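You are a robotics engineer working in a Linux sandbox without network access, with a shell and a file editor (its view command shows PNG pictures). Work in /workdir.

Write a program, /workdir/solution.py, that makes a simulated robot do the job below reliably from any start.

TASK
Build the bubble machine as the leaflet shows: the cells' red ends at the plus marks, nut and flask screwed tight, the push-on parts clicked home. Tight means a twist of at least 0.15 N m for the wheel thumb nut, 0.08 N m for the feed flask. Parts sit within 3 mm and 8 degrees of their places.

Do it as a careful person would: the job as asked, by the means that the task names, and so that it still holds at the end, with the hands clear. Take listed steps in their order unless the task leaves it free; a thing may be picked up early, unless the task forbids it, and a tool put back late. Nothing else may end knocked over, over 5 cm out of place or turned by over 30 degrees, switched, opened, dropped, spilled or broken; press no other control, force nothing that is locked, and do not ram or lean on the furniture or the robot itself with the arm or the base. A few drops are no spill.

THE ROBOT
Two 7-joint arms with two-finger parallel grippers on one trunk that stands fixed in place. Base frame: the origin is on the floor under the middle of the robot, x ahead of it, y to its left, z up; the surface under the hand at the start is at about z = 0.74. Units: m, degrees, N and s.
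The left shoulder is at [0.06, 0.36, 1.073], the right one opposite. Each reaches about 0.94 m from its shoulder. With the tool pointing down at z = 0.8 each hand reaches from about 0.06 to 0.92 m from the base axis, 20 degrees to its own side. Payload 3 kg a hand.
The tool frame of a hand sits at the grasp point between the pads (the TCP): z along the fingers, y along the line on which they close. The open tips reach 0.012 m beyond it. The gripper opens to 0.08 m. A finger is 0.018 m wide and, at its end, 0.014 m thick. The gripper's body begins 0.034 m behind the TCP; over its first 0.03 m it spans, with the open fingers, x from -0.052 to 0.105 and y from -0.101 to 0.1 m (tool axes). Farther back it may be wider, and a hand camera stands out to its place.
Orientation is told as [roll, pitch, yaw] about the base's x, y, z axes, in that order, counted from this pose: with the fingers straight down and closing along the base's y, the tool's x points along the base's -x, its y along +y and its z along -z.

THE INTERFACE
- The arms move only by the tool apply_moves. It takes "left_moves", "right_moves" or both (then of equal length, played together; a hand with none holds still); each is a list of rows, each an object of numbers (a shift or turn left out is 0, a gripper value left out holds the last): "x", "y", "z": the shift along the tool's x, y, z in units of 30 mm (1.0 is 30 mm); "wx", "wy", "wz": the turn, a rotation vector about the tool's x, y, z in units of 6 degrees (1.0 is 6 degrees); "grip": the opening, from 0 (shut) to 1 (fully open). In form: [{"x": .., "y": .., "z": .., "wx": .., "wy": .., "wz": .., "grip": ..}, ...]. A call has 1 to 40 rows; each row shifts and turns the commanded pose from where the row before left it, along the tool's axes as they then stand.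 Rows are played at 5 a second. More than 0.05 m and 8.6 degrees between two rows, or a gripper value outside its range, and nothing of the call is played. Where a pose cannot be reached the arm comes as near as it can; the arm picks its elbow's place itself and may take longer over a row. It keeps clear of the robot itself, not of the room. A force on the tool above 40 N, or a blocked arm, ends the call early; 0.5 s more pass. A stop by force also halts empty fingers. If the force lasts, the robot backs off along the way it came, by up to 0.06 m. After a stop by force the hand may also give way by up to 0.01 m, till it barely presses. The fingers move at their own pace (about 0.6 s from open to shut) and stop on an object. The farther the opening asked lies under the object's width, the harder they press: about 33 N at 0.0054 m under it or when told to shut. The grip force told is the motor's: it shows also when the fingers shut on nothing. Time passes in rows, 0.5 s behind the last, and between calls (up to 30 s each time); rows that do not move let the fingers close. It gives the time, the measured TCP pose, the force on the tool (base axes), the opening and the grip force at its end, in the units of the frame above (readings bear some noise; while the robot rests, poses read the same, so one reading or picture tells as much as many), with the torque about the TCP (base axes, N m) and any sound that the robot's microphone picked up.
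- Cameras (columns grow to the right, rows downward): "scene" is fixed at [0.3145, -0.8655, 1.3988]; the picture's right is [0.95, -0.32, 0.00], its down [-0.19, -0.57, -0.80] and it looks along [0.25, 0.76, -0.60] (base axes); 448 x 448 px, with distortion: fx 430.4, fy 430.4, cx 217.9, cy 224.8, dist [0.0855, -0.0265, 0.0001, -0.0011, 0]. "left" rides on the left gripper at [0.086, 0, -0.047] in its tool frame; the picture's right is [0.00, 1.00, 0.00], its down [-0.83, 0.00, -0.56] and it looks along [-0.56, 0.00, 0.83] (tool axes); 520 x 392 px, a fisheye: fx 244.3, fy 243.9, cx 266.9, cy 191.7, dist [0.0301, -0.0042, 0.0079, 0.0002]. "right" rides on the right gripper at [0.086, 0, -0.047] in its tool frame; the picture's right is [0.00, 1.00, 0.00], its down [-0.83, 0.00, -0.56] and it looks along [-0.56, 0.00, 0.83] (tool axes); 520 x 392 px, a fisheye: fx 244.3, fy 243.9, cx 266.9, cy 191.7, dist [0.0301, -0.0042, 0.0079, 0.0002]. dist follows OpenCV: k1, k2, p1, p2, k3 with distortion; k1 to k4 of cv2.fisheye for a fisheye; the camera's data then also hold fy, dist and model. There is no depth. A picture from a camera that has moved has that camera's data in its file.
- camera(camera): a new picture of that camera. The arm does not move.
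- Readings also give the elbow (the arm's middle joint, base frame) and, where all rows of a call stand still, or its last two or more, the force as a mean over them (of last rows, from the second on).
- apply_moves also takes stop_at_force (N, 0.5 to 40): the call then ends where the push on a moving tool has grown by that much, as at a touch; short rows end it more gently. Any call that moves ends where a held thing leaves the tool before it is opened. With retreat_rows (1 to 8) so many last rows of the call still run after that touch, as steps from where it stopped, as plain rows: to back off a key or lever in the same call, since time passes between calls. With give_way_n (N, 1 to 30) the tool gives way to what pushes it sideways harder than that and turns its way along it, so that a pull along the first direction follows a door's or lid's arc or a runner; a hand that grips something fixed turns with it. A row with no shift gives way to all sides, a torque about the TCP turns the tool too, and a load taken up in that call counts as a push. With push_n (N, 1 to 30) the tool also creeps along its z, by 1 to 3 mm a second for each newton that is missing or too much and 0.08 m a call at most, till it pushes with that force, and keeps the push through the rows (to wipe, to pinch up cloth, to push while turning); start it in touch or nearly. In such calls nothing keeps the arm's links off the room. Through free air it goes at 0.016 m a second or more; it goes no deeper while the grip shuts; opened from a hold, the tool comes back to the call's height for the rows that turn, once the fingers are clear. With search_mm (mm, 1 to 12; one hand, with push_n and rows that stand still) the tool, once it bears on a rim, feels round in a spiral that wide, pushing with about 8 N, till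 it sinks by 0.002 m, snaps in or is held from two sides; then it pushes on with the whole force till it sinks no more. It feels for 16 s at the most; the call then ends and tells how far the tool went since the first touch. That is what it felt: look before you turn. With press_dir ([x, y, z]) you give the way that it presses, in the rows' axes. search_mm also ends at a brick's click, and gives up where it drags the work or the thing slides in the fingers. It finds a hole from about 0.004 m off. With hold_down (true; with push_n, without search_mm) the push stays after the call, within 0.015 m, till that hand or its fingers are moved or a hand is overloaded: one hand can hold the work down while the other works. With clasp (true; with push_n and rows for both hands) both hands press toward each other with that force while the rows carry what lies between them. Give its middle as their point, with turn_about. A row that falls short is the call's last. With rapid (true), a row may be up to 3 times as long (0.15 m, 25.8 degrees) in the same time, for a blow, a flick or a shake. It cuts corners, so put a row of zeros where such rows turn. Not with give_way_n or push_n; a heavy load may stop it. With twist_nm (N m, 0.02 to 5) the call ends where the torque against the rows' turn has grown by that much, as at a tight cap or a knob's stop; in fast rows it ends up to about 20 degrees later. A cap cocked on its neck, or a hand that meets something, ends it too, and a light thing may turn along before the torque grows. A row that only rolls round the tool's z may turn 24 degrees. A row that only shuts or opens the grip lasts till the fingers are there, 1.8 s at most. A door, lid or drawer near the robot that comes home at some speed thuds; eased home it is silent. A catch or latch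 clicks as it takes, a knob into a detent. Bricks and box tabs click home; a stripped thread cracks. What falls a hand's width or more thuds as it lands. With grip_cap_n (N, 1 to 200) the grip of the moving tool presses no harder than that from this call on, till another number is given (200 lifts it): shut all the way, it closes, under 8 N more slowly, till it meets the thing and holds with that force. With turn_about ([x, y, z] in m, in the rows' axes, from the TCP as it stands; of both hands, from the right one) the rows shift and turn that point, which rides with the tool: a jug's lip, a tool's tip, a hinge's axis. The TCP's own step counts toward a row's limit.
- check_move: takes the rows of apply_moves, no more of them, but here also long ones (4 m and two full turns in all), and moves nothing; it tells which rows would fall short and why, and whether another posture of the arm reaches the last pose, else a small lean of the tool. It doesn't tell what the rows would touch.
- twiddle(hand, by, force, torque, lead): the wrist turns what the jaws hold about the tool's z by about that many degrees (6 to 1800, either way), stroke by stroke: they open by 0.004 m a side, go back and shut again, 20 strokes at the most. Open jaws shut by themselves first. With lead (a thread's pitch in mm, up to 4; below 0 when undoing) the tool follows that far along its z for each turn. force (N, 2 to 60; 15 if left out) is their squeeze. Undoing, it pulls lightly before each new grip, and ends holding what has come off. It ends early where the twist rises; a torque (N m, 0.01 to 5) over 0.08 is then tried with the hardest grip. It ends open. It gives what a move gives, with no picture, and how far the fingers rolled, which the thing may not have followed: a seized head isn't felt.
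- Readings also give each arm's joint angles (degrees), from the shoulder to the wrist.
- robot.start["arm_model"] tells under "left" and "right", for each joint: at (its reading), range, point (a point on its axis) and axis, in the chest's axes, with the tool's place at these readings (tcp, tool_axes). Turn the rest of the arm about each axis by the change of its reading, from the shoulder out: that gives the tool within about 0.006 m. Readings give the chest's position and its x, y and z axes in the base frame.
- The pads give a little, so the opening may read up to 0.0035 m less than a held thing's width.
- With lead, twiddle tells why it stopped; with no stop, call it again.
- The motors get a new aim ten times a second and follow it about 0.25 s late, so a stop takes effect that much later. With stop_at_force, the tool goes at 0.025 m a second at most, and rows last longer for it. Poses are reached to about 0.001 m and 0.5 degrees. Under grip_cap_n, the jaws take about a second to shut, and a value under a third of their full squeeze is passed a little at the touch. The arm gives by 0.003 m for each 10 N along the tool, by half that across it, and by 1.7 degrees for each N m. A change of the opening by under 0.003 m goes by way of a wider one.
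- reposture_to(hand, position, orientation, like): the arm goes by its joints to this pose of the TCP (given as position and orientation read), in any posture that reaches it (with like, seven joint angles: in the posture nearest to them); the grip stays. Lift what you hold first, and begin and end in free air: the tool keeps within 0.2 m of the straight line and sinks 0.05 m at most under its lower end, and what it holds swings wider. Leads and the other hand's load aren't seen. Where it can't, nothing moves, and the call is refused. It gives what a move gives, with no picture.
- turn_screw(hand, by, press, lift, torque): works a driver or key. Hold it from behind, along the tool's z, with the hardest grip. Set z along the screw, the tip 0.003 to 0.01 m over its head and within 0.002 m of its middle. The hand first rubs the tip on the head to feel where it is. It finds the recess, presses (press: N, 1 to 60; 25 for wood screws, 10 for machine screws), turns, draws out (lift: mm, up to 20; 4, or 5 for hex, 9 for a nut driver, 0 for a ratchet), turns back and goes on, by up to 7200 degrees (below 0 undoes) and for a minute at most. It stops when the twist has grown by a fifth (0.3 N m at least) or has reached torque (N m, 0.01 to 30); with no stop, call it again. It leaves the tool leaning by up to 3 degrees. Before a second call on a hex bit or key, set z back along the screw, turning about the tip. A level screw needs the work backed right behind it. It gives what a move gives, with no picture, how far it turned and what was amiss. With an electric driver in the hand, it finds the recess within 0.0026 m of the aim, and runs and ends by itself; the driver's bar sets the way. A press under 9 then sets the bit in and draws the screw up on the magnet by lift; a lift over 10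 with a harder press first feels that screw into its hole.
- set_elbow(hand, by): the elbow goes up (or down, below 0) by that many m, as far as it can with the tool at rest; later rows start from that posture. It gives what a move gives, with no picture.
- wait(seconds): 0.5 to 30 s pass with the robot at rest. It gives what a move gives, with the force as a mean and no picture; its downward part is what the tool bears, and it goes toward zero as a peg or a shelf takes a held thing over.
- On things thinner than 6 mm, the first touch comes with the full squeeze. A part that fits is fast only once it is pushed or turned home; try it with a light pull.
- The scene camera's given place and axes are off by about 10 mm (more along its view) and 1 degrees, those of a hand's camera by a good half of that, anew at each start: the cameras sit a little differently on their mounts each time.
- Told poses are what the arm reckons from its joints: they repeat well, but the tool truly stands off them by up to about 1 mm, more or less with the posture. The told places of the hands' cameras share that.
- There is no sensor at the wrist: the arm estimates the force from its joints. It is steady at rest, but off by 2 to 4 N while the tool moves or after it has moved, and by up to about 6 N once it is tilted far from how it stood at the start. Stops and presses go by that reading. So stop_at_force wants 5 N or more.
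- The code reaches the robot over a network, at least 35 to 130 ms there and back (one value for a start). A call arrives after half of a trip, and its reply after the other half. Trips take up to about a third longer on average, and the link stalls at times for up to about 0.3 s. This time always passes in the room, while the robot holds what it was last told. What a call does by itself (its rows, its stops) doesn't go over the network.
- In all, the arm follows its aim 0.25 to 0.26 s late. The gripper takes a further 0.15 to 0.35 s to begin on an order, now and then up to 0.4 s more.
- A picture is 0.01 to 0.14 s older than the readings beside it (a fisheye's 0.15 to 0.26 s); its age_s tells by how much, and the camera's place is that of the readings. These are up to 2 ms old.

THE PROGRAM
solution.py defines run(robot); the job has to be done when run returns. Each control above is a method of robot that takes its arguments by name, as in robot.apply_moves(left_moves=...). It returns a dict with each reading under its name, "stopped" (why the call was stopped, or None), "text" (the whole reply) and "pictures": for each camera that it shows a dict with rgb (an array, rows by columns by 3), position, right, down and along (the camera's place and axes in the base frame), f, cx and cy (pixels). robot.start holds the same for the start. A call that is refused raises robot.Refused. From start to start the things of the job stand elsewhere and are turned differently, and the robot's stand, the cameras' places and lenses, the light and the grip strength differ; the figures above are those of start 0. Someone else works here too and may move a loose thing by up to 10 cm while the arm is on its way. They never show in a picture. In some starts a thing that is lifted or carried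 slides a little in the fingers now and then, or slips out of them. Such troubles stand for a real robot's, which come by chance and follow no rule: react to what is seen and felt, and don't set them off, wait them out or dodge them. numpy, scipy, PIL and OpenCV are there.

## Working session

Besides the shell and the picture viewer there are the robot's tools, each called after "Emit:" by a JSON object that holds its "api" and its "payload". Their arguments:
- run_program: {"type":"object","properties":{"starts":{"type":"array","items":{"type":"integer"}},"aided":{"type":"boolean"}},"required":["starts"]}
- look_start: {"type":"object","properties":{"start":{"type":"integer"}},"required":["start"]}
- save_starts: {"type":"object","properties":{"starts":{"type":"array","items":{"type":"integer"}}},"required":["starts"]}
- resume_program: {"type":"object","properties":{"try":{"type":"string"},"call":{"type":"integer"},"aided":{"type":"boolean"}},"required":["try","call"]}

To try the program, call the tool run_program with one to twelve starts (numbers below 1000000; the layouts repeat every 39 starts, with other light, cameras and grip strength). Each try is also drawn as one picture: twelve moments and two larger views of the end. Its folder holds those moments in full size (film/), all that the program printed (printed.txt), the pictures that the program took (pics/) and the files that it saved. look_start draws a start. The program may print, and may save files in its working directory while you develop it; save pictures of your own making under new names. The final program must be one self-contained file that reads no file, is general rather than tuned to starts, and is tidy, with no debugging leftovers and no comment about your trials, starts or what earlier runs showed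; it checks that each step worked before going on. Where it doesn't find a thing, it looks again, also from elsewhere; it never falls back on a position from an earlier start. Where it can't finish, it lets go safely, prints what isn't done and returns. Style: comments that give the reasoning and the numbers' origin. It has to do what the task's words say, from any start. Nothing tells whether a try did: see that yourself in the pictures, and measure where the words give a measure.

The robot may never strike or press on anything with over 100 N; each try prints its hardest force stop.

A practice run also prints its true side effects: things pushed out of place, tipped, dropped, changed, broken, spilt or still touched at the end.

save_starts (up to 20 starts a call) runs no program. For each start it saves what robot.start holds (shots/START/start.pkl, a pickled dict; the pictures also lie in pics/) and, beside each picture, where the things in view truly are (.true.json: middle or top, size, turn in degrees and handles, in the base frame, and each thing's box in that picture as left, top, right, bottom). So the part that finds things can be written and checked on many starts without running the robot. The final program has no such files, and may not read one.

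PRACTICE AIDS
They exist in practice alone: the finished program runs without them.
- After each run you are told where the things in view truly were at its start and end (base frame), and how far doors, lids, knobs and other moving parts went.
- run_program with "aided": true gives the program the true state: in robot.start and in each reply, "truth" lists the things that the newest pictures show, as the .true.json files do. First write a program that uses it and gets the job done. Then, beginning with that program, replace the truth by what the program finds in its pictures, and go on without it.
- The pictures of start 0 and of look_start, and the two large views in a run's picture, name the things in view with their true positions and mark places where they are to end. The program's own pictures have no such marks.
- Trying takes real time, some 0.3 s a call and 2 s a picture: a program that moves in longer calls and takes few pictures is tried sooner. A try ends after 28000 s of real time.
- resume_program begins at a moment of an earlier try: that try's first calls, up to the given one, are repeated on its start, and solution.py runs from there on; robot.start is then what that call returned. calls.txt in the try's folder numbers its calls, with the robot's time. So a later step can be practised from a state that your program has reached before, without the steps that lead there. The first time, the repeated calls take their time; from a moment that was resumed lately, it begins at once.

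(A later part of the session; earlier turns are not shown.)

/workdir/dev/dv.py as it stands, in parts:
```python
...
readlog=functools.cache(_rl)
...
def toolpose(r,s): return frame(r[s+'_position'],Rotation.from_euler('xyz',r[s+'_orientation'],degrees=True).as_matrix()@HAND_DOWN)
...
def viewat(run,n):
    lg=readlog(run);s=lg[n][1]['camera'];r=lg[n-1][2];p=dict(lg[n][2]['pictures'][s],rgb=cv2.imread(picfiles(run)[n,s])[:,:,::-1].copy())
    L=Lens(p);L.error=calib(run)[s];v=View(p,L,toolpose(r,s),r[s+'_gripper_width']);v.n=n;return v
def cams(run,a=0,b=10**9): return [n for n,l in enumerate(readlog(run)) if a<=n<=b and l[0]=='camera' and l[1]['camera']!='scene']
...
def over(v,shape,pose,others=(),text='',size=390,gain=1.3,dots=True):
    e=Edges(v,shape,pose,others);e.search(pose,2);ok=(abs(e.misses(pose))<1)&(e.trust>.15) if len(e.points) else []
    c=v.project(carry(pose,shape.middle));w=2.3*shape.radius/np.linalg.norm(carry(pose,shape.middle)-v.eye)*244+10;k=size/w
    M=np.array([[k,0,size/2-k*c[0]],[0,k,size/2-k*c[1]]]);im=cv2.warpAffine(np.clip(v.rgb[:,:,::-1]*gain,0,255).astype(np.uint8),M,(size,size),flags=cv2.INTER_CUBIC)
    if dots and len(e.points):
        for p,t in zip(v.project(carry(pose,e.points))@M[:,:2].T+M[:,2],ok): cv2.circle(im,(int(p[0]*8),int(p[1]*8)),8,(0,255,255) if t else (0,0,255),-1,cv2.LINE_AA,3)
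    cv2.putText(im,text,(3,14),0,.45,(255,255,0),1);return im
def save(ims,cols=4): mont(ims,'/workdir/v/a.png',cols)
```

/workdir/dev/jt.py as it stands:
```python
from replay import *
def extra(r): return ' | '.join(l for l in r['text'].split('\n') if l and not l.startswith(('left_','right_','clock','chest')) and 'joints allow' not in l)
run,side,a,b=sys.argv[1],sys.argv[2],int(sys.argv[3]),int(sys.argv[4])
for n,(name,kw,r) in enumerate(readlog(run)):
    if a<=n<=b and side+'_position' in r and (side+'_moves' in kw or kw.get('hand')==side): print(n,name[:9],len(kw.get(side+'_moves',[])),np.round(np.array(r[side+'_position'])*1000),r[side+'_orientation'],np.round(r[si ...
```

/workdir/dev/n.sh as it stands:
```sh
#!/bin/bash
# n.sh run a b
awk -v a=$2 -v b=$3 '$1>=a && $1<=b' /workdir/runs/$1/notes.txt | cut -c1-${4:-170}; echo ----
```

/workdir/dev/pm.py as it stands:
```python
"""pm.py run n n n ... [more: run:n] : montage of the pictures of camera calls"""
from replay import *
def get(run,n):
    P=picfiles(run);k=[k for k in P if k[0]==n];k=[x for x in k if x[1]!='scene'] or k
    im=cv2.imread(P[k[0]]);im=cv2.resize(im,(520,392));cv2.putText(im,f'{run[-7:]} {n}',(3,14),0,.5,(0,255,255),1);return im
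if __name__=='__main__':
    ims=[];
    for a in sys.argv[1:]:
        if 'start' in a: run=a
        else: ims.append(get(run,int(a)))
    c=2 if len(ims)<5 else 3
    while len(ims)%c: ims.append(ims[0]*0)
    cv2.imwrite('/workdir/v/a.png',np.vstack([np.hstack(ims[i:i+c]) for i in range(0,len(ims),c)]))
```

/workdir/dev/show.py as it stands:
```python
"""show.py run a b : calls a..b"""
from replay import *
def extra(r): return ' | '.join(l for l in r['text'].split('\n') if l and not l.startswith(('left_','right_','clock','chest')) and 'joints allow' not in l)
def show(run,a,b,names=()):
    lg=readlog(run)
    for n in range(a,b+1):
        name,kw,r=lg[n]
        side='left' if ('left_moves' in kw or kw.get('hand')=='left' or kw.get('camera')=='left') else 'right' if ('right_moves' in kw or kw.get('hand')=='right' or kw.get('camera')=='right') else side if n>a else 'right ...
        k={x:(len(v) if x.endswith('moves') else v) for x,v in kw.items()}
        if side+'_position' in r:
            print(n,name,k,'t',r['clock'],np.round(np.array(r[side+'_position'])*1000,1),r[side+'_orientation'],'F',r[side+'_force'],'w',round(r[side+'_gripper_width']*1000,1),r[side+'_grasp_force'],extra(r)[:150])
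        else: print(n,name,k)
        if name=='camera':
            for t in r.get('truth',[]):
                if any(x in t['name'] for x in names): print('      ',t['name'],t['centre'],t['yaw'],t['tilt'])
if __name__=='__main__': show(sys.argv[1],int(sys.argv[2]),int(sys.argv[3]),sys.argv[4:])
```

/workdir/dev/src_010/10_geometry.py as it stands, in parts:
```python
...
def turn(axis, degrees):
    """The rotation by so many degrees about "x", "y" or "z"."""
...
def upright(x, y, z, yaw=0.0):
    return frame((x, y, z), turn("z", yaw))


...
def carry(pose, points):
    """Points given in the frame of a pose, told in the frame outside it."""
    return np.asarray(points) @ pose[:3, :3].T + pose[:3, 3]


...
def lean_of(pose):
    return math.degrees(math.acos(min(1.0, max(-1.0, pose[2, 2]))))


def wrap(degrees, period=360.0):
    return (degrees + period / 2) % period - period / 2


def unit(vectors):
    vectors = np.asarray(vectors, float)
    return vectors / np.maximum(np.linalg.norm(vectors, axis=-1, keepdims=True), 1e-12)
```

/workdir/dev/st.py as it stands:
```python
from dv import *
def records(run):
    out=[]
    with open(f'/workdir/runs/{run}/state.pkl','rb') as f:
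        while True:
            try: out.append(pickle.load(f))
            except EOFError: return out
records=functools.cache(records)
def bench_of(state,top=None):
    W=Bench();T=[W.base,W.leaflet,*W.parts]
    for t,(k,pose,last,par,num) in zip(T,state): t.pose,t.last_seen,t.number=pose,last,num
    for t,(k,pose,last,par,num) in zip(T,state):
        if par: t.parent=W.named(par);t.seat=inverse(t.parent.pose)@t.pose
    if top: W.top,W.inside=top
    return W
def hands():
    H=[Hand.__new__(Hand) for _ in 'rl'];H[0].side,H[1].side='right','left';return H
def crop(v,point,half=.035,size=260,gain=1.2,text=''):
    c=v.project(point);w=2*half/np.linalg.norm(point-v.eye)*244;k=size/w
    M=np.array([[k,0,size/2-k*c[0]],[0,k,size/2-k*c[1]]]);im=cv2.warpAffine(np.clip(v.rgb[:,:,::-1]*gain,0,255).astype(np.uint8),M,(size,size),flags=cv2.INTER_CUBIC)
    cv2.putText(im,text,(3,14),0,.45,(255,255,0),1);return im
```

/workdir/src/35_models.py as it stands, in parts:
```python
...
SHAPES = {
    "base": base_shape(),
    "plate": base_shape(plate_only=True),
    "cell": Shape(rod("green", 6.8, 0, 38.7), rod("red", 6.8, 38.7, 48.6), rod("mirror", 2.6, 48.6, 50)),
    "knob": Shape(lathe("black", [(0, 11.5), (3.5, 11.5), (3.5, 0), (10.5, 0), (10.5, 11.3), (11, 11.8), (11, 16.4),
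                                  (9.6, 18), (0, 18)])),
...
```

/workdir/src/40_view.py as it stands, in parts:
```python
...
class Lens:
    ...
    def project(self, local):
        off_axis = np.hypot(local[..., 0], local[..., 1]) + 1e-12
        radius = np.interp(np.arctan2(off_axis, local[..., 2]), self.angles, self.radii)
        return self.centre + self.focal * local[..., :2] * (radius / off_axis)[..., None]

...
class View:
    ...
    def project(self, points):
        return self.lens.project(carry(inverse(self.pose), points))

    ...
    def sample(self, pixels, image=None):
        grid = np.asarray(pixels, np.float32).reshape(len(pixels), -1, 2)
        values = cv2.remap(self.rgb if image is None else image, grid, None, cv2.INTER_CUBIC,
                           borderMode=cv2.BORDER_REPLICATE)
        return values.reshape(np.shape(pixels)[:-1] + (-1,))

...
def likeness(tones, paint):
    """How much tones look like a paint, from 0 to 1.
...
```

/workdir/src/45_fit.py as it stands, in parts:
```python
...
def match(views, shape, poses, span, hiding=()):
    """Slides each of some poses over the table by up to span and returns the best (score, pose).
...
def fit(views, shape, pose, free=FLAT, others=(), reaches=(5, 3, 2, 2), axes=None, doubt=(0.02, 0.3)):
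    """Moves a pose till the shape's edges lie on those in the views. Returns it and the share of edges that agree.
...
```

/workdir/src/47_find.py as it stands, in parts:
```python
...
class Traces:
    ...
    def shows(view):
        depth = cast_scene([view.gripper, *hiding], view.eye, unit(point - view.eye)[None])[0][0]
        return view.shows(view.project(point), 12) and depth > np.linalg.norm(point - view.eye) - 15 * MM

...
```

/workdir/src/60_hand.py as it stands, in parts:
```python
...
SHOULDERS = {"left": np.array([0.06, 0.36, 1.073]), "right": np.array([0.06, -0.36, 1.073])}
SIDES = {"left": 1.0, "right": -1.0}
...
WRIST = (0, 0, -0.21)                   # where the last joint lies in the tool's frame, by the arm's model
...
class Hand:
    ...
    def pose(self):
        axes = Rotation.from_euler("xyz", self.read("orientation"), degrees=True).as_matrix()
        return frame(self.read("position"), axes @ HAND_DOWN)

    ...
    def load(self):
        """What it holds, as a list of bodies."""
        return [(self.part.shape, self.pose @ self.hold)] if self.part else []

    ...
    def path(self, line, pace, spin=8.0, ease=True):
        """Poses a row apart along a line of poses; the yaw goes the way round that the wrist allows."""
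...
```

```bash
cd /workdir/dev; cat > q1.py <<'E'
from st import *
def posture(side,pose):
    mirror=np.array([1,-SIDES[side],1])
    last,y,z=(carry(pose,WRIST)-SHOULDERS[side])*mirror,pose[:3,1]*mirror*-SIDES[side],pose[:3,2]*mirror
    fore=unit(last)
    for _ in range(5):
        w=last-.088*unit(fore-(fore@z)*z);D=min(np.linalg.norm(w),.719)
        line=math.acos(w[2]/np.linalg.norm(w));up=line-math.acos((.3266**2+D*D-.3928**2)/(2*.3266*D));fo=line+math.acos((.3928**2+D*D-.3266**2)/(2*.3928*D))
        q2=math.degrees(up)-14.63;f=math.degrees(fo)+12.12;q1=math.degrees(math.atan2(w[1],w[0]))
        A=turn('z',q1)@turn('y',f);fore=A[:,2]
    zl=z@A;q5=math.degrees(math.atan2(zl[1],zl[0]));q6=math.degrees(math.acos(zl[2]));B=A@turn('z',q5)@turn('y',q6);yl=y@B
    return np.array([q1,q2,0,f-q2,q5,q6,wrap(math.degrees(math.atan2(-yl[0],yl[1]))+45)-45])
if __name__=='__main__':
  lg=readlog('011_start2')
  for s in('left','right'): print(posture(s,toolpose(lg[0][2],s)).round(1),lg[0][2][s+'_joint angles'],lg[0][2]['arm_model'][s]['range'])
  R=[]
  for run in sorted(glob.glob('/workdir/runs/01[01]_*')):
    run=os.path.basename(run)
    for n,(name,kw,r) in enumerate(_rl(run) if 0 else readlog.__wrapped__(run)):
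        for s in('left','right'):
            if s+'_moves' in kw:
                p=toolpose(r,s);R.append([int(run[2]),int(run[9:]),n,s=='left',180-lean_of(p),'out of reach' in r['text'],*posture(s,p),*r[s+'_joint angles']])
  R=np.array(R);np.save('q1.npy',R);np.set_printoptions(suppress=True,linewidth=200)
  U=R[R[:,4]<3];print('upright q6 nominal',np.percentile(U[:,11],[0,.1,1,5,50]).round());print('diff',np.percentile(abs(U[:,6:13]-U[:,13:]),[50,90,99,100],axis=0).round())
  for lo,hi in((0,5),(5,10),(10,15),(15,20),(20,30),(30,180)):
    print(lo,hi,[(int(k.sum()),int(R[k,5].sum()),int((abs(R[k,10]-R[k,17])>60).sum())) for a,b in((0,30),(30,60),(60,90),(90,120),(120,150),(150,181)) for k in [(R[:,11]>=lo)&(R[:,11]<hi)&(abs(R[:,10])>=a)&(abs(R[:,10])<b)]])
E
python q1.py
```

```text
[ 5.300e+00  5.400e+00  0.000e+00  1.171e+02 -1.000e-01  5.750e+01
  5.500e+00] [5.3, 5.6, 0.0, 117.3, -0.1, 57.1, 5.4] [[-164.0, 164.0], [-99.0, 99.0], [-164.0, 164.0], [6.0, 174.0], [-164.0, 164.0], [-33.0, 179.0], [-209.0, 119.0]]
[  6.3   3.5   0.  122.5   0.   54.1   6.2] [4.5, 3.7, 1.8, 122.7, -0.2, 53.6, 6.4] [[-164.0, 164.0], [-99.0, 99.0], [-164.0, 164.0], [6.0, 174.0], [-164.0, 164.0], [-33.0, 179.0], [-209.0, 119.0]]
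upright q6 nominal [ 0.  1.  8. 17. 37.]
diff [[ 14.   1.  14.   0.  12.   0.   8.]
 [ 48.  10.  49.   1.  29.   4.  20.]
 [141.  77. 144.   5.  62.  25.  42.]
 [163. 139. 163.   8. 166.  61. 164.]]
0 5 [(16, 0, 5), (5, 0, 4), (6, 0, 2), (4, 0, 3), (3, 0, 3), (12, 0, 12)]
5 10 [(65, 2, 7), (10, 0, 2), (26, 0, 6), (12, 0, 6), (7, 0, 3), (33, 0, 20)]
10 15 [(133, 35, 36), (25, 1, 4), (7, 0, 2), (27, 0, 11), (131, 0, 51), (34, 4, 26)]
15 20 [(323, 47, 48), (72, 14, 17), (19, 0, 5), (31, 0, 7), (18, 2, 14), (29, 0, 19)]
20 30 [(1356, 88, 104), (121, 19, 32), (56, 2, 9), (71, 0, 23), (24, 0, 15), (31, 0, 19)]
30 180 [(4137, 8, 64), (588, 37, 18), (248, 0, 11), (85, 0, 13), (24, 0, 4), (27, 8, 2)]
```

```bash
cd /workdir/dev; for a in "12 118 125" "17 55 61" "2 203 214" "2 536 542" "22 330 335" "13 55 60" "17 180 184" "10 512 521" "12 191 201" "12 296 310" "19 187 197" "2 455 470"; do set -- $a; ./n.sh 011_start$1 $2 $3 210 | grep -v "find \|elbow"; done; python jt.py 011_start17 left 178 185; python pm.py 011_start12 123 011_start17 59 011_start2 214 542 011_start22 335 011_start10 516
```

```text
118     truth [642.0 -426.0 749.0] 0 -98.00
118 RESULT hub ready 0 truth 0 [-0.50 -0.27 0.10]
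118 GYM knob left 15.00 22 -> 54.85 table
123   hover 0.00 [0.00 0.00 0.00] 0.00
123 TROUBLE gym the speed knob isn't where it was
125 GYM arm right 15.00 17.80 -> 69.39 table
----
 55   search hub 0.75 [717.4 -137.8 748.9] 0.00
 55   search cover 0.83 [441.9 1.6 750.1] 0.00
 55   search rack 0.81 [478.3 205.6 745.0] 0.00
 55   search stand 0.75 [703.7 96.9 749.0] 0.00
 55   search duct 0.69 [739.2 256.8 768.0] 0.00
 55   search dish 0.85 [655.6 338.1 753.2] 0.00
 55   search nut 0.96 [783.3 -384.6 748.4] 0.00
 55   search gearbox 0.77 [812.1 339.8 785.7] 0.00
 55   search wick 0.93 [653.4 198.5 766.6] 0.00
 55   search flask 0.40
 55   search fan 0.88 [450.2 323.0 751.8] 0.00
 55   search wand 0.76 [791.6 -292.7 746.9] 0.00
 55   search wand 0.92 [556.1 -343.2 746.9] 0.00
 55   search wand 0.90 [481.7 -410.6 746.9] 0.00
 55   search wand 0.84 [589.9 -453.2 746.9] 0.00
 55   search wand 0.81 [518.9 -189.4 746.9] 0.00
 55   search wand 0.89 [580.7 -253.8 746.9] 0.00
 55   search cell 0.74 [510.2 186.8 751.7] 93.88
 55   search cell 0.69 [395.1 153.9 746.8] 90.00
 55   search arm 0.81 [733.1 7.4 748.0] 0.00
 55   search knob 0.76 [437.2 -154.8 749.0] 0.00
 55   search motor 0.72 [580.0 292.7 759.5] 0.00
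 55   search flask 0.40
 55 GYM gearbox left 52.50 18 -> 96.74 base
 59   hover 0.39 [9.8 -6.9 0.0] 1.18
 59 TROUBLE gym the wheel gearbox isn't where it was
 61 GYM nut right 30.00 27 -> 65.55 base
----
203 RESULT arm no errand 0.00 [559.5 26.7 766.1]
203 GYM cover right 37.50 31.60 -> 73.69 table
208   hover 0.77 [-16.0 -3.7 0.0] 2.46
208 GYM gearbox left 52.50 18 -> 102.85 table
214   hover 0.39 [-4.9 1.1 0.0] 4.48
214 TROUBLE gym the wheel gearbox isn't where it was
----
536     truth [734.0 432.0 766.0] 0 100.00
536 GYM wick left 45.00 26 -> 81.49 table
542   hover 0.00 [-1.2 -4.8 0.0] 0.00
542 TROUBLE gym the foam wick isn't where it was
----
330 RESULT duct ready 1 truth None None
330 GYM flask right 60.00 34 -> 104.50 table
335   hover 0.00 [12.4 12.4 0.0] 0.00
335 TROUBLE gym the feed flask isn't where it was
----
 55   search hub 0.77 [724.9 -310.8 748.9] 0.00
 55   search cover 0.79 [444.3 -26.8 750.1] 0.00
 55   search rack 0.85 [482.1 95.7 745.0] 0.00
 55   search stand 0.87 [714.9 -9.3 749.0] 0.00
 55   search duct 0.83 [640.6 217.6 768.0] 0.00
 55   search dish 0.77 [704.4 132.3 753.2] 0.00
 55   search nut 0.94 [756.2 -503.4 748.4] 0.00
 55   search gearbox 0.79 [775.4 -130.2 785.7] 0.00
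 55   search wick 0.81 [407.4 196.9 766.6] 0.00
 55   search flask 0.82 [814.6 88.5 770.0] 0.00
 55   search fan 0.87 [541.8 184.3 751.8] 0.00
 55   search wand 0.85 [495.2 -533.8 746.9] 0.00
 55   search wand 0.88 [607.0 -416.2 746.9] 0.00
 55   search wand 0.87 [474.2 -461.6 746.9] 0.00
 55   search wand 0.87 [628.9 -310.3 746.9] 0.00
 55   search wand 0.88 [492.2 -362.3 746.9] 0.00
 55   search wand 0.87 [424.9 -308.1 746.9] 0.00
 55   search cell 0.71 [587.8 112.2 746.8] 90.00
 55   search cell 0.60 [484.7 100.6 752.8] 90.00
 55   search arm 0.69 [710.7 -222.5 748.0] 0.00
 55   search knob 0.57 [678.1 65.8 749.0] 0.00
 55   search motor 0.70 [432.9 -126.0 759.5] 0.00
 55 GYM gearbox right 52.50 18 -> 90.89 table
 60   hover 0.45 [10.9 -3.3 0.0] 12.85
 60 GYM nut right 30.00 27 -> 82.68 table
----
180 RESULT knob ready 1 truth 0 [0.78 -0.71 0.00]
180 GYM duct left 60.00 57 -> 109.95 table
183 TROUBLE gym the left hand was stopped in row 5 (left hand): the force on the tool changed by as much as was asked; the commanded pose now lies on the row's line, as far along as the tool got
----
515   hover 0.97 [-0.25 0.01 0.00] 0.18
518   grip 0.00 [26.9] [0.4 -0.0 -0.0 1.4 3.5 -4.6]
519 TROUBLE the fingers didn't close on the bubble wand
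----
191     truth [666.0 -650.0 747.0] 0 14.00
191 RESULT wand ready 0 truth 0 [-0.15 0.58 0.05]
191 GYM cover right 37.50 31.60 -> 85.25 table
195   hover 0.95 [-0.06 0.12 0.00] 0.11
198   grip 31.50 [33.2] [0.7 -0.3 0.6 -3.2 1.7 1.9]
200 TROUBLE gym the battery cover slipped out of the fingers
----
299   hover 0.99 [-0.16 -0.13 0.00] 0.06
302   grip 3.10 [33.1] [-0.5 0.4 0.2 0.5 -1.7 2.4]
307   hold 0.99 1.25 0.16 [-0.6 0.0 1.3 0.1 2.8 -4.8] 3.10
308 TROUBLE the bubble wand slipped out of the fingers
----
187     truth [752.0 290.0 759.0] 0 -41.00
187 GYM duct left 60.00 57 -> 117.18 table
192   hover 0.77 [0.85 0.46 0.00] 0.00
195   grip 56.20 [26.0] [-0.1 0.1 0.2 3.3 -0.0 -1.9]
196 TROUBLE gym the air duct slipped out of the fingers
----
458 wick RELAY left 0.83 2.38 48 40 [410.5 342.4 780.0] [795.0 450.0 780.0] 7.50 7.50 26 0.00 0.00
463   hover 0.78 [0.14 1.18 0.00] 0.00
466   grip 25.50 [15.0] [-0.4 -0.2 -0.2 -3.5 0.0 -0.2]
469 TROUBLE the foam wick slipped out of the fingers
----
182 apply_mov 21 [753. 308. 866.] [-0.2, 60.2, 75.5] [-15.  58.   9.  67.  46.  87.  51.] [ 365.  428. 1169.] 
183 apply_mov 5 [754. 308. 826.] [-1.3, 59.5, 74.5] [-14.  63.   9.  65.  45.  85.  49.] [ 371.  427. 1146.] stopped in row 5 (left hand): the force on the tool changed 
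185 apply_mov 5 [762. 347. 848.] [-0.5, 59.9, 75.7] [-17.  64.   8.  59.  44.  90.  51.] [ 369.  442. 1137.] Traceback (most recent call last):
  File "/workdir/dev/pm.py", line 10, in <module>
    else: ims.append(get(run,int(a)))
                     ~~~^^^^^^^^^^^^
  File "/workdir/dev/pm.py", line 5, in get
    im=cv2.imread(P[k[0]]);im=cv2.resize(im,(520,392));cv2.putText(im,f'{run[-7:]} {n}',(3,14),0,.5,(0,255,255),1);return im
                    ~^^^
IndexError: list index out of range
```

View /workdir/v/a.png

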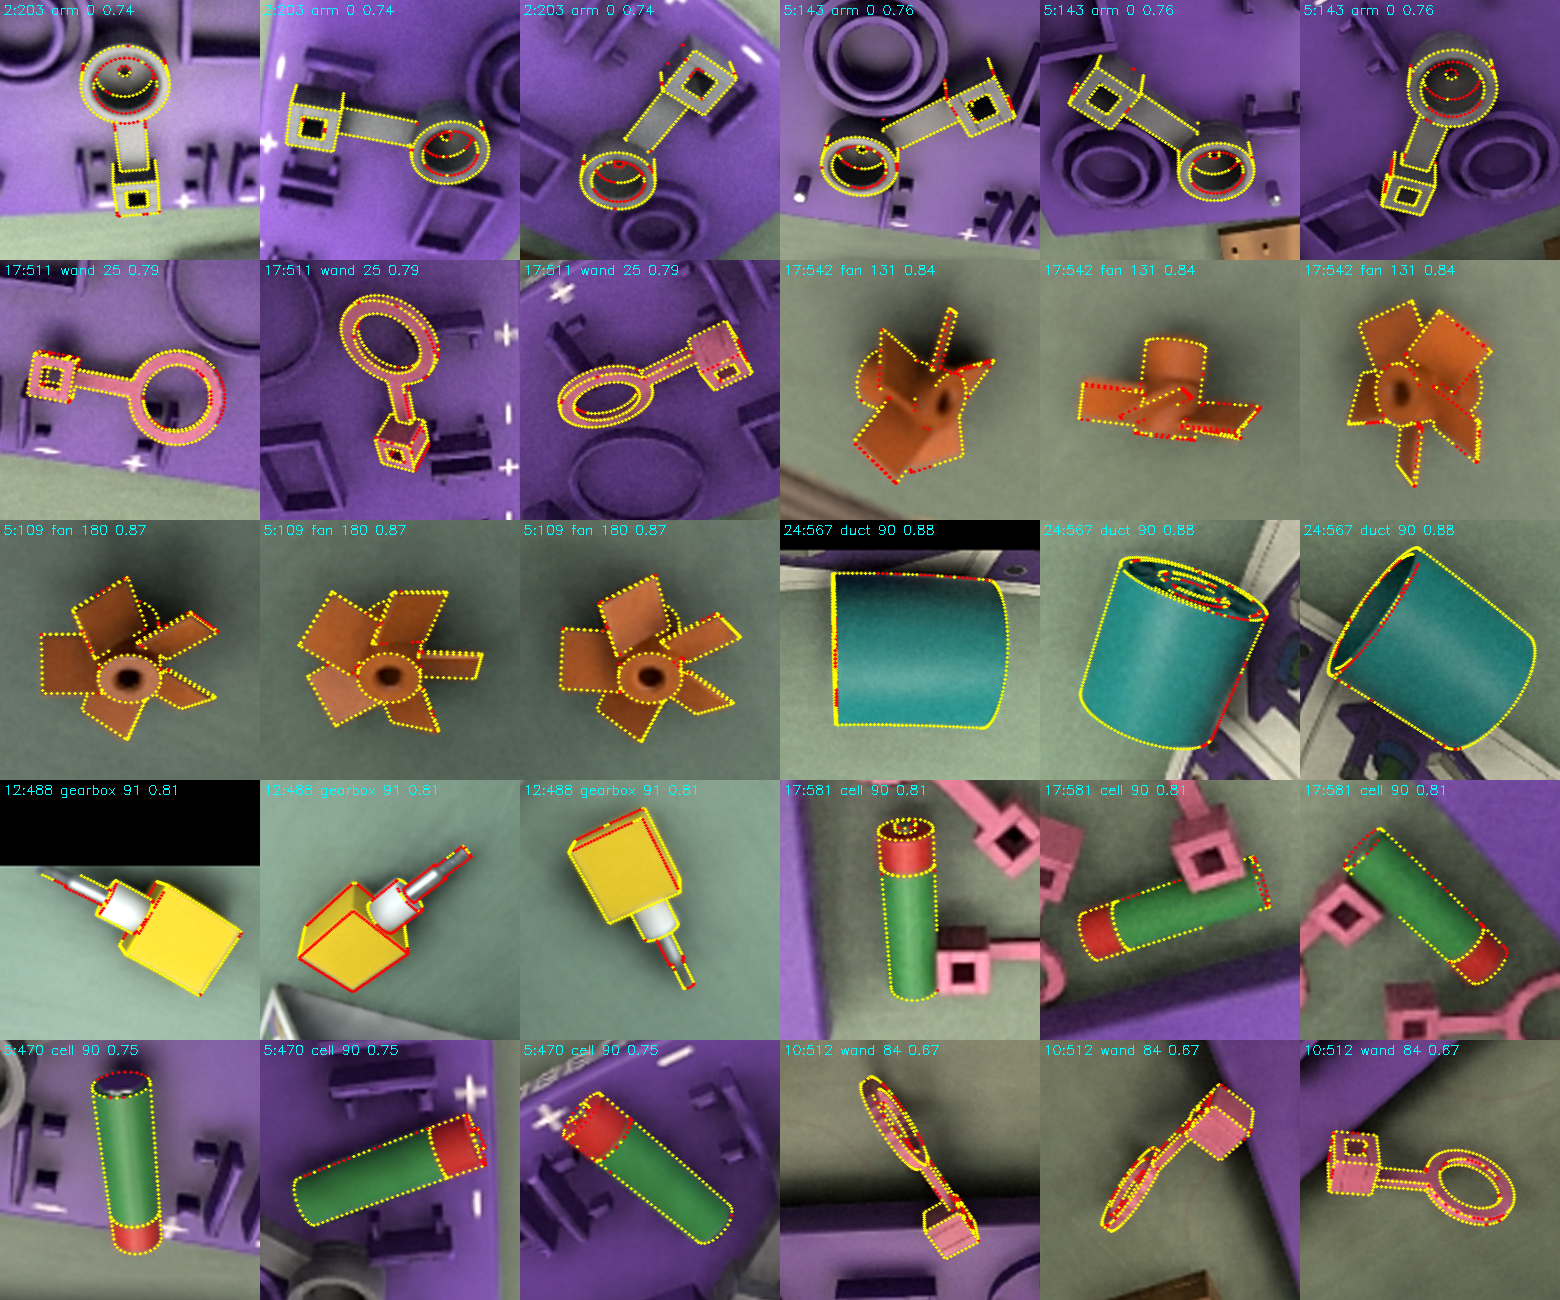

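```bash
cd /workdir/dev; cat > pv.py <<'E'
"""pv.py prefix start:n ... : the last hand picture at or before each call"""
from st import *
ims=[]
for a in sys.argv[2:]:
    r,n=a.split(':');run=f'{sys.argv[1]}_start{r}';v=viewat(run,cams(run,0,int(n))[-1]);im=np.clip(v.rgb[:,:,::-1]*1.15,0,255).astype(np.uint8).copy()
    cv2.putText(im,f'{r}:{v.n} tilt {180-lean_of(v.tool):.0f}',(3,14),0,.5,(0,255,255),1);ims.append(im)
save(ims,3)
E
python pv.py 011 12:123 17:59 2:214 2:542 22:335 10:516 13:60 12:307 10:360; python show.py 011_start12 306 309; python show.py 011_start12 198 200; python show.py 011_start19 195 196;  python show.py 011_start2 466 469
```

```text
306 wait {'seconds': 0.5} t 698.7 [ 500.2 -616.   826.2] [0.0, -52.4, -30.0] F [-0.6, 1.8, 2.8] w 3.1 33.1 
307 camera {'camera': 'right'}
308 apply_moves {'right_moves': 9, 'stop_at_force': 7.0} t 701.0 [ 499.6 -615.7  804.9] [0.8, -52.4, -30.9] F [-1.1, -0.2, 3.8] w 0.0 24.7 right hand out of reach, approached as far as the arm can: row 6 (row 6: joint 5 at its end (1 is at the shoulder); short by 0.003 m and 0.0 degrees) 
309 wait {'seconds': 1.0} t 702.6 [ 499.6 -616.   804.8] [0.8, -52.4, -30.9] F [-2.6, -0.1, 2.8] w 0.0 25.3 
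198 apply_moves {'right_moves': 1, 'grip_cap_n': 30.0} t 450.3 [450.6 -78.3 759.5] [0.1, 37.6, 89.4] F [-1.5, 1.4, 2.2] w 31.5 33.2 
199 apply_moves {'right_moves': 5} t 451.9 [450.5 -78.1 784. ] [0.1, 37.7, 89.4] F [-0.6, 1.2, 1.7] w 31.5 32.9 
200 apply_moves {'right_moves': 31} t 456.2 [ 565.4 -190.9  883.8] [0.0, 8.3, 54.4] F [1.0, 0.5, -0.9] w 0.0 25.5 stopped in row 14 (right hand): the held thing left the tool; the commanded pose is now the measured one
195 apply_moves {'left_moves': 1, 'grip_cap_n': 30.0} t 428.4 [632.8 211.3 786.8] [0.0, 60.0, 176.6] F [-1.2, 1.2, -2.8] w 56.2 26.0 
196 apply_moves {'left_moves': 5} t 430.7 [632.6 211.1 811.9] [0.0, 60.0, 176.5] F [0.5, 1.6, -3.5] w 0.0 19.7 stopped in row 5 (left hand): the held thing left the tool; the commanded pose is now the measured one
466 apply_moves {'left_moves': 1, 'grip_cap_n': 15} t 1042.0 [410.4 343.2 780.3] [0.2, -7.5, -94.8] F [1.0, -0.3, 2.3] w 25.5 15.0 
467 apply_moves {'left_moves': 5} t 1043.5 [410.8 343.6 805.3] [0.2, -7.5, -94.8] F [1.7, -2.1, -0.8] w 25.5 14.6 
468 apply_moves {'right_moves': 10} t 1044.5 [ 569.3 -609.5  996. ] [-3.8, -26.9, -11.6] F [2.7, 1.8, -2.5] w 79.7 0.1 right hand out of reach, approached as far as the arm can: row 2 (row 2: joint 5, 6 at its end (1 is at the shoulder); short by 0.017 m and 3.0 degree
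469 apply_moves {'left_moves': 26} t 1050.3 [791.8 448.2 809.1] [-0.4, -7.4, -60.4] F [1.2, -1.9, -0.3] w 0.0 19.9 stopped in row 26 (left hand): the held thing left the tool; the commanded pose is now the measured one
```

View /workdir/v/a.png

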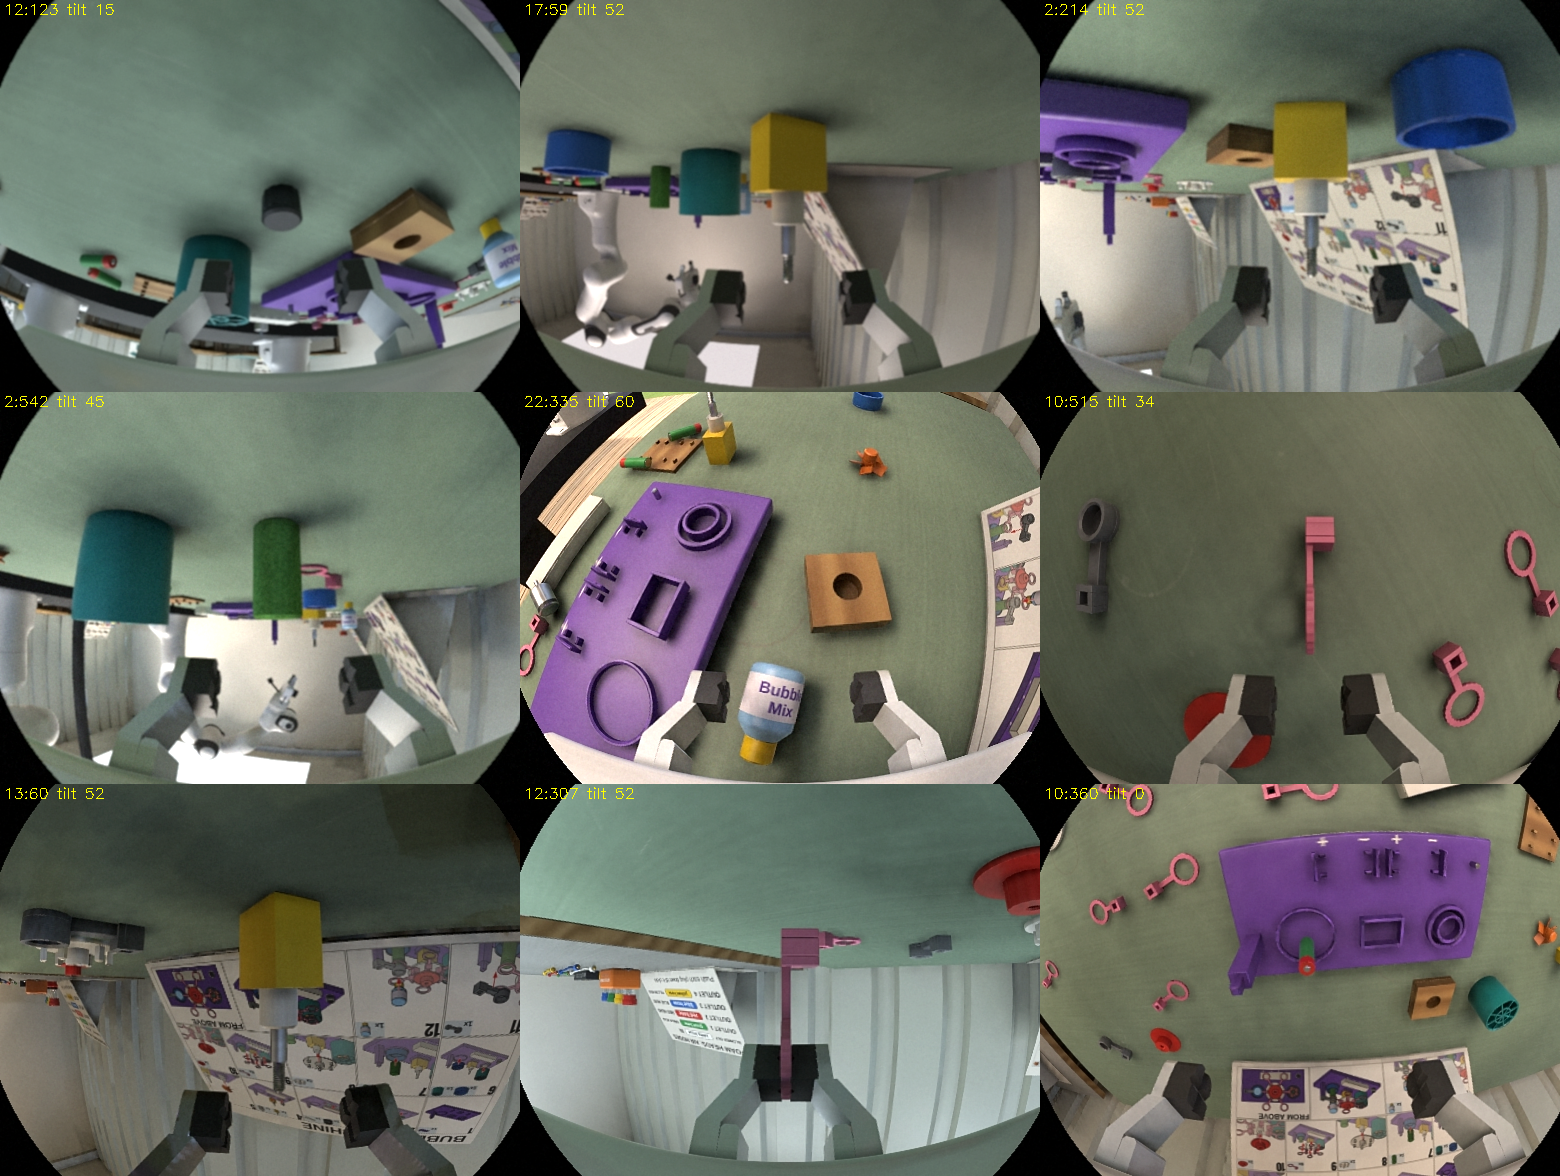

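```bash
cd /workdir/dev; grep "search knob" ../runs/01[01]*/notes.txt | cut -c9-; grep -A6 "knob mount\|knob RELAY\|GYM knob" ../runs/01[01]*/notes.txt | grep hover | cut -c9-70; python - <<'E'
from st import *
v=viewat('011_start12',123);p=upright(.696,.082,.74);s=SHAPES['knob']
print(match([v],s,[p],.012),fit([v],s,p)[1])
for pt in ((0,0,.018),(.0,0,.009),(0,0,.003)):
    px=v.project(carry(p,np.array([pt])));t=v.sample(px,v.tones);print(px,v.sample(px),t,likeness(t,'black'),likeness(t,'table'))
save([over(v,s,p),np.uint8(likeness(v.tones,'black')*255)[...,None].repeat(3,2),np.uint8(likeness(v.tones,'table')*255)[...,None].repeat(3,2)],3)
E
grep "search flask" ../runs/011*/notes.txt | cut -c9-
```

```text
010_start1/notes.txt: 55   search knob 0.77 [365.2 -64.3 749.0] 0.00
010_start11/notes.txt: 55   search knob 0.68 [451.9 -327.2 749.0] 0.00
010_start20/notes.txt: 55   search knob 0.78 [285.9 -293.0 749.0] 0.00
010_start25/notes.txt: 55   search knob 0.72 [484.0 -174.6 749.0] 0.00
010_start26/notes.txt: 55   search knob 0.66 [544.6 -31.6 749.0] 0.00
010_start26/notes.txt:125   search knob 0.75 [547.0 9.7 749.0] 0.00
010_start37/notes.txt: 55   search knob 0.75 [793.5 -24.7 749.0] 0.00
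010_start4/notes.txt: 55   search knob 0.66 [565.9 215.3 749.0] 0.00
010_start9/notes.txt: 55   search knob 0.77 [617.6 -224.7 749.0] 0.00
010_start9/notes.txt:141   search knob 0.55 [454.9 17.8 770.0] 98.39
010_start9/notes.txt:150   search knob 0.42 [229.6 -138.7 822.4] 83.07
010_start9/notes.txt:170   search knob 0.40
010_start9/notes.txt:190   search knob 0.54 [819.8 89.2 749.0] 0.00
010_start9/notes.txt:211   search knob 0.40
010_start9/notes.txt:232   search knob 0.60 [820.6 79.6 751.0] 90.00
010_start9/notes.txt:238   search knob 0.40
010_start9/notes.txt:247   search knob 0.40
010_start9/notes.txt:268   search knob 0.40
010_start9/notes.txt:289   search knob 0.59 [824.8 78.7 751.0] 90.00
011_start10/notes.txt: 55   search knob 0.53 [-131.3 -572.2 749.0] 0.00
011_start10/notes.txt: 55   search knob 0.56 [-136.6 -573.3 751.0] 90.00
011_start12/notes.txt: 55   search knob 0.73 [695.6 82.5 749.0] 0.00
011_start13/notes.txt: 55   search knob 0.57 [678.1 65.8 749.0] 0.00
011_start15/notes.txt: 55   search knob 0.72 [619.5 -182.8 749.0] 0.00
011_start17/notes.txt: 55   search knob 0.76 [437.2 -154.8 749.0] 0.00
011_start19/notes.txt: 55   search knob 0.70 [696.3 -73.0 749.0] 0.00
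011_start2/notes.txt: 55   search knob 0.72 [440.2 -301.9 749.0] 0.00
011_start22/notes.txt: 55   search knob 0.66 [423.9 -190.1 749.0] 0.00
011_start24/notes.txt: 55   search knob 0.76 [678.6 102.7 749.0] 0.00
011_start27/notes.txt: 55   search knob 0.76 [615.4 251.8 749.0] 0.00
011_start5/notes.txt: 55   search knob 0.70 [688.3 -232.6 749.0] 0.00
011_start7/notes.txt: 55   search knob 0.80 [513.5 -264.0 749.0] 0.00
010_start1/notes.txt-111   hover 0.70 [0.29 0.66 0.00] 0.00
010_start11/notes.txt-116   hover 0.69 [-1.09 -0.67 0.00] 0.00
010_start20/notes.txt-153   hover 0.79 [0.45 0.43 0.00] 0.00
010_start25/notes.txt-115   hover 0.78 [-0.52 0.32 0.00] 0.00
010_start26/notes.txt-111   hover 0.77 [-0.25 0.30 0.00] 0.00
010_start26/notes.txt-130   hover 0.78 [-1.4 -0.4 0.0] 0.00
010_start37/notes.txt-292   hover 0.79 [-0.01 0.22 0.00] 0.00
010_start37/notes.txt-307   hover 0.81 [1.19 -1.12 0.00] 0.00
010_start4/notes.txt-289   hover 0.75 [0.6 -1.5 0.0] 0.00
010_start9/notes.txt-120   hover 0.85 [-0.23 0.71 0.00] 0.00
011_start12/notes.txt-123   hover 0.00 [0.00 0.00 0.00] 0.00
011_start12/notes.txt-130   hover 0.88 [-0.28 -0.19 0.00] 0.05
011_start13/notes.txt-536   hover 0.80 [1.4 -1.1 0.0] 0.00
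011_start15/notes.txt- 96   hover 0.84 [-0.62 0.15 0.00] 0.00
011_start17/notes.txt-117   hover 0.83 [0.69 -0.82 0.00] 0.00
011_start17/notes.txt-147   hover 0.73 [-0.57 -0.28 0.00] 0.46
011_start24/notes.txt- 90   hover 0.70 [-1.3 -3.0 0.0] 0.00
011_start27/notes.txt-326   hover 0.88 [-0.75 -0.01 0.00] 0.00
011_start27/notes.txt-360   hover 0.65 [-1.19 -1.17 0.00] 0.91
011_start5/notes.txt-328   hover 0.91 [-0.22 -0.08 0.00] 0.00
011_start5/notes.txt-363   hover 0.56 [-0.3 -2.0 0.0] 2.10
011_start7/notes.txt-479   hover 0.92 [-0.54 -0.40 0.00] 0.00
(0.22047287855691056, array([[ 1.    , -0.    ,  0.    ,  0.696 ],
       [ 0.    ,  1.    ,  0.    ,  0.0832],
       [ 0.    ,  0.    ,  1.    ,  0.74  ],
       [ 0.    ,  0.    ,  0.    ,  1.    ]])) 0.9743589743589743
[[282.7743638  222.89208375]] [[73.05464 76.29975 79.21629]] [[-0.11281943 -0.22799268 -0.11433768]] [0.3889184] [0.01931745]
[[282.21146432 209.13776076]] [[31.71408  35.692684 37.565716]] [[-0.6863807 -0.7533383 -0.630526 ]] [0.94426686] [0.02557126]
[[281.84570514 200.54962355]] [[16.82555  21.894863 22.478941]] [[-1.1590017 -1.1415185 -1.0449938]] [0.11953603] [0.02150913]
011_start10/notes.txt: 55   search flask 0.75 [634.9 79.8 770.0] 0.00
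011_start12/notes.txt: 55   search flask 0.86 [760.7 -111.8 770.0] 0.00
011_start13/notes.txt: 55   search flask 0.82 [814.6 88.5 770.0] 0.00
011_start15/notes.txt: 55   search flask 0.69 [812.4 79.6 770.0] 0.00
011_start17/notes.txt: 55   search flask 0.40
011_start17/notes.txt: 55   search flask 0.40
011_start19/notes.txt: 55   search flask 0.72 [741.7 162.4 770.0] 0.00
011_start2/notes.txt: 55   search flask 0.60 [797.7 -12.3 770.0] 0.00
011_start22/notes.txt: 55   search flask 0.77 [731.4 -27.1 770.0] 0.00
011_start24/notes.txt: 55   search flask 0.71 [600.4 217.9 770.0] 0.00
011_start27/notes.txt: 55   search flask 0.78 [738.6 43.6 770.0] 0.00
011_start5/notes.txt: 55   search flask 0.79 [636.4 -51.4 770.0] 0.00
011_start7/notes.txt: 55   search flask 0.76 [590.7 201.1 770.0] 0.00
```

View /workdir/v/a.png

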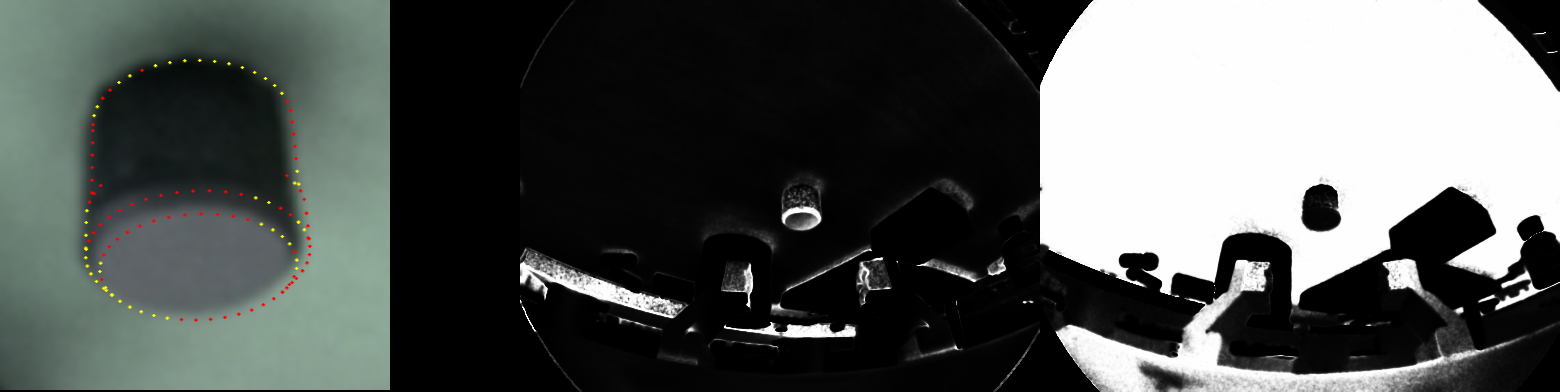

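```bash
cd /workdir/dev; ls ../shots | wc -l; ls ../shots/10/pics; python - <<'E'
from st import *
import json
for s in (10,17):
    T={}
    for f in glob.glob(f'/workdir/shots/{s}/pics/*.true.json'):
        j=json.load(open(f));j=j if isinstance(j,list) else j.get('things',j)
        for t in j: T[t['name'],tuple(t.get('centre',t.get('middle',[])))]=1
    print(len(T),[k for k in T if 'flask' in k[0] or 'knob' in k[0]])
ims=[]
for run,c in (('011_start10',np.array([.399,-.128,.749])),('011_start17',np.array([.72,.1,.77]))):
    V=[viewat(run,n) for n in cams(run,0,55)];V=sorted([v for v in V if v.shows(v.project(c),10)],key=lambda v:np.linalg.norm(v.eye-c))
    for v in (V*2)[:6]: ims.append(crop(v,c,.05 if '10' in run else .16,text=f'{v.n} {np.linalg.norm(v.eye-c):.2f}'))
save(ims,6)
E
```

```text
39
000_left.json
000_left.png
000_left.true.json
000_right.json
000_right.png
000_right.true.json
000_scene.json
000_scene.png
000_scene.true.json
16 [('speed knob', (0.399, -0.128, 0.749))]
16 [('speed knob', (0.438, -0.154, 0.749))]
```

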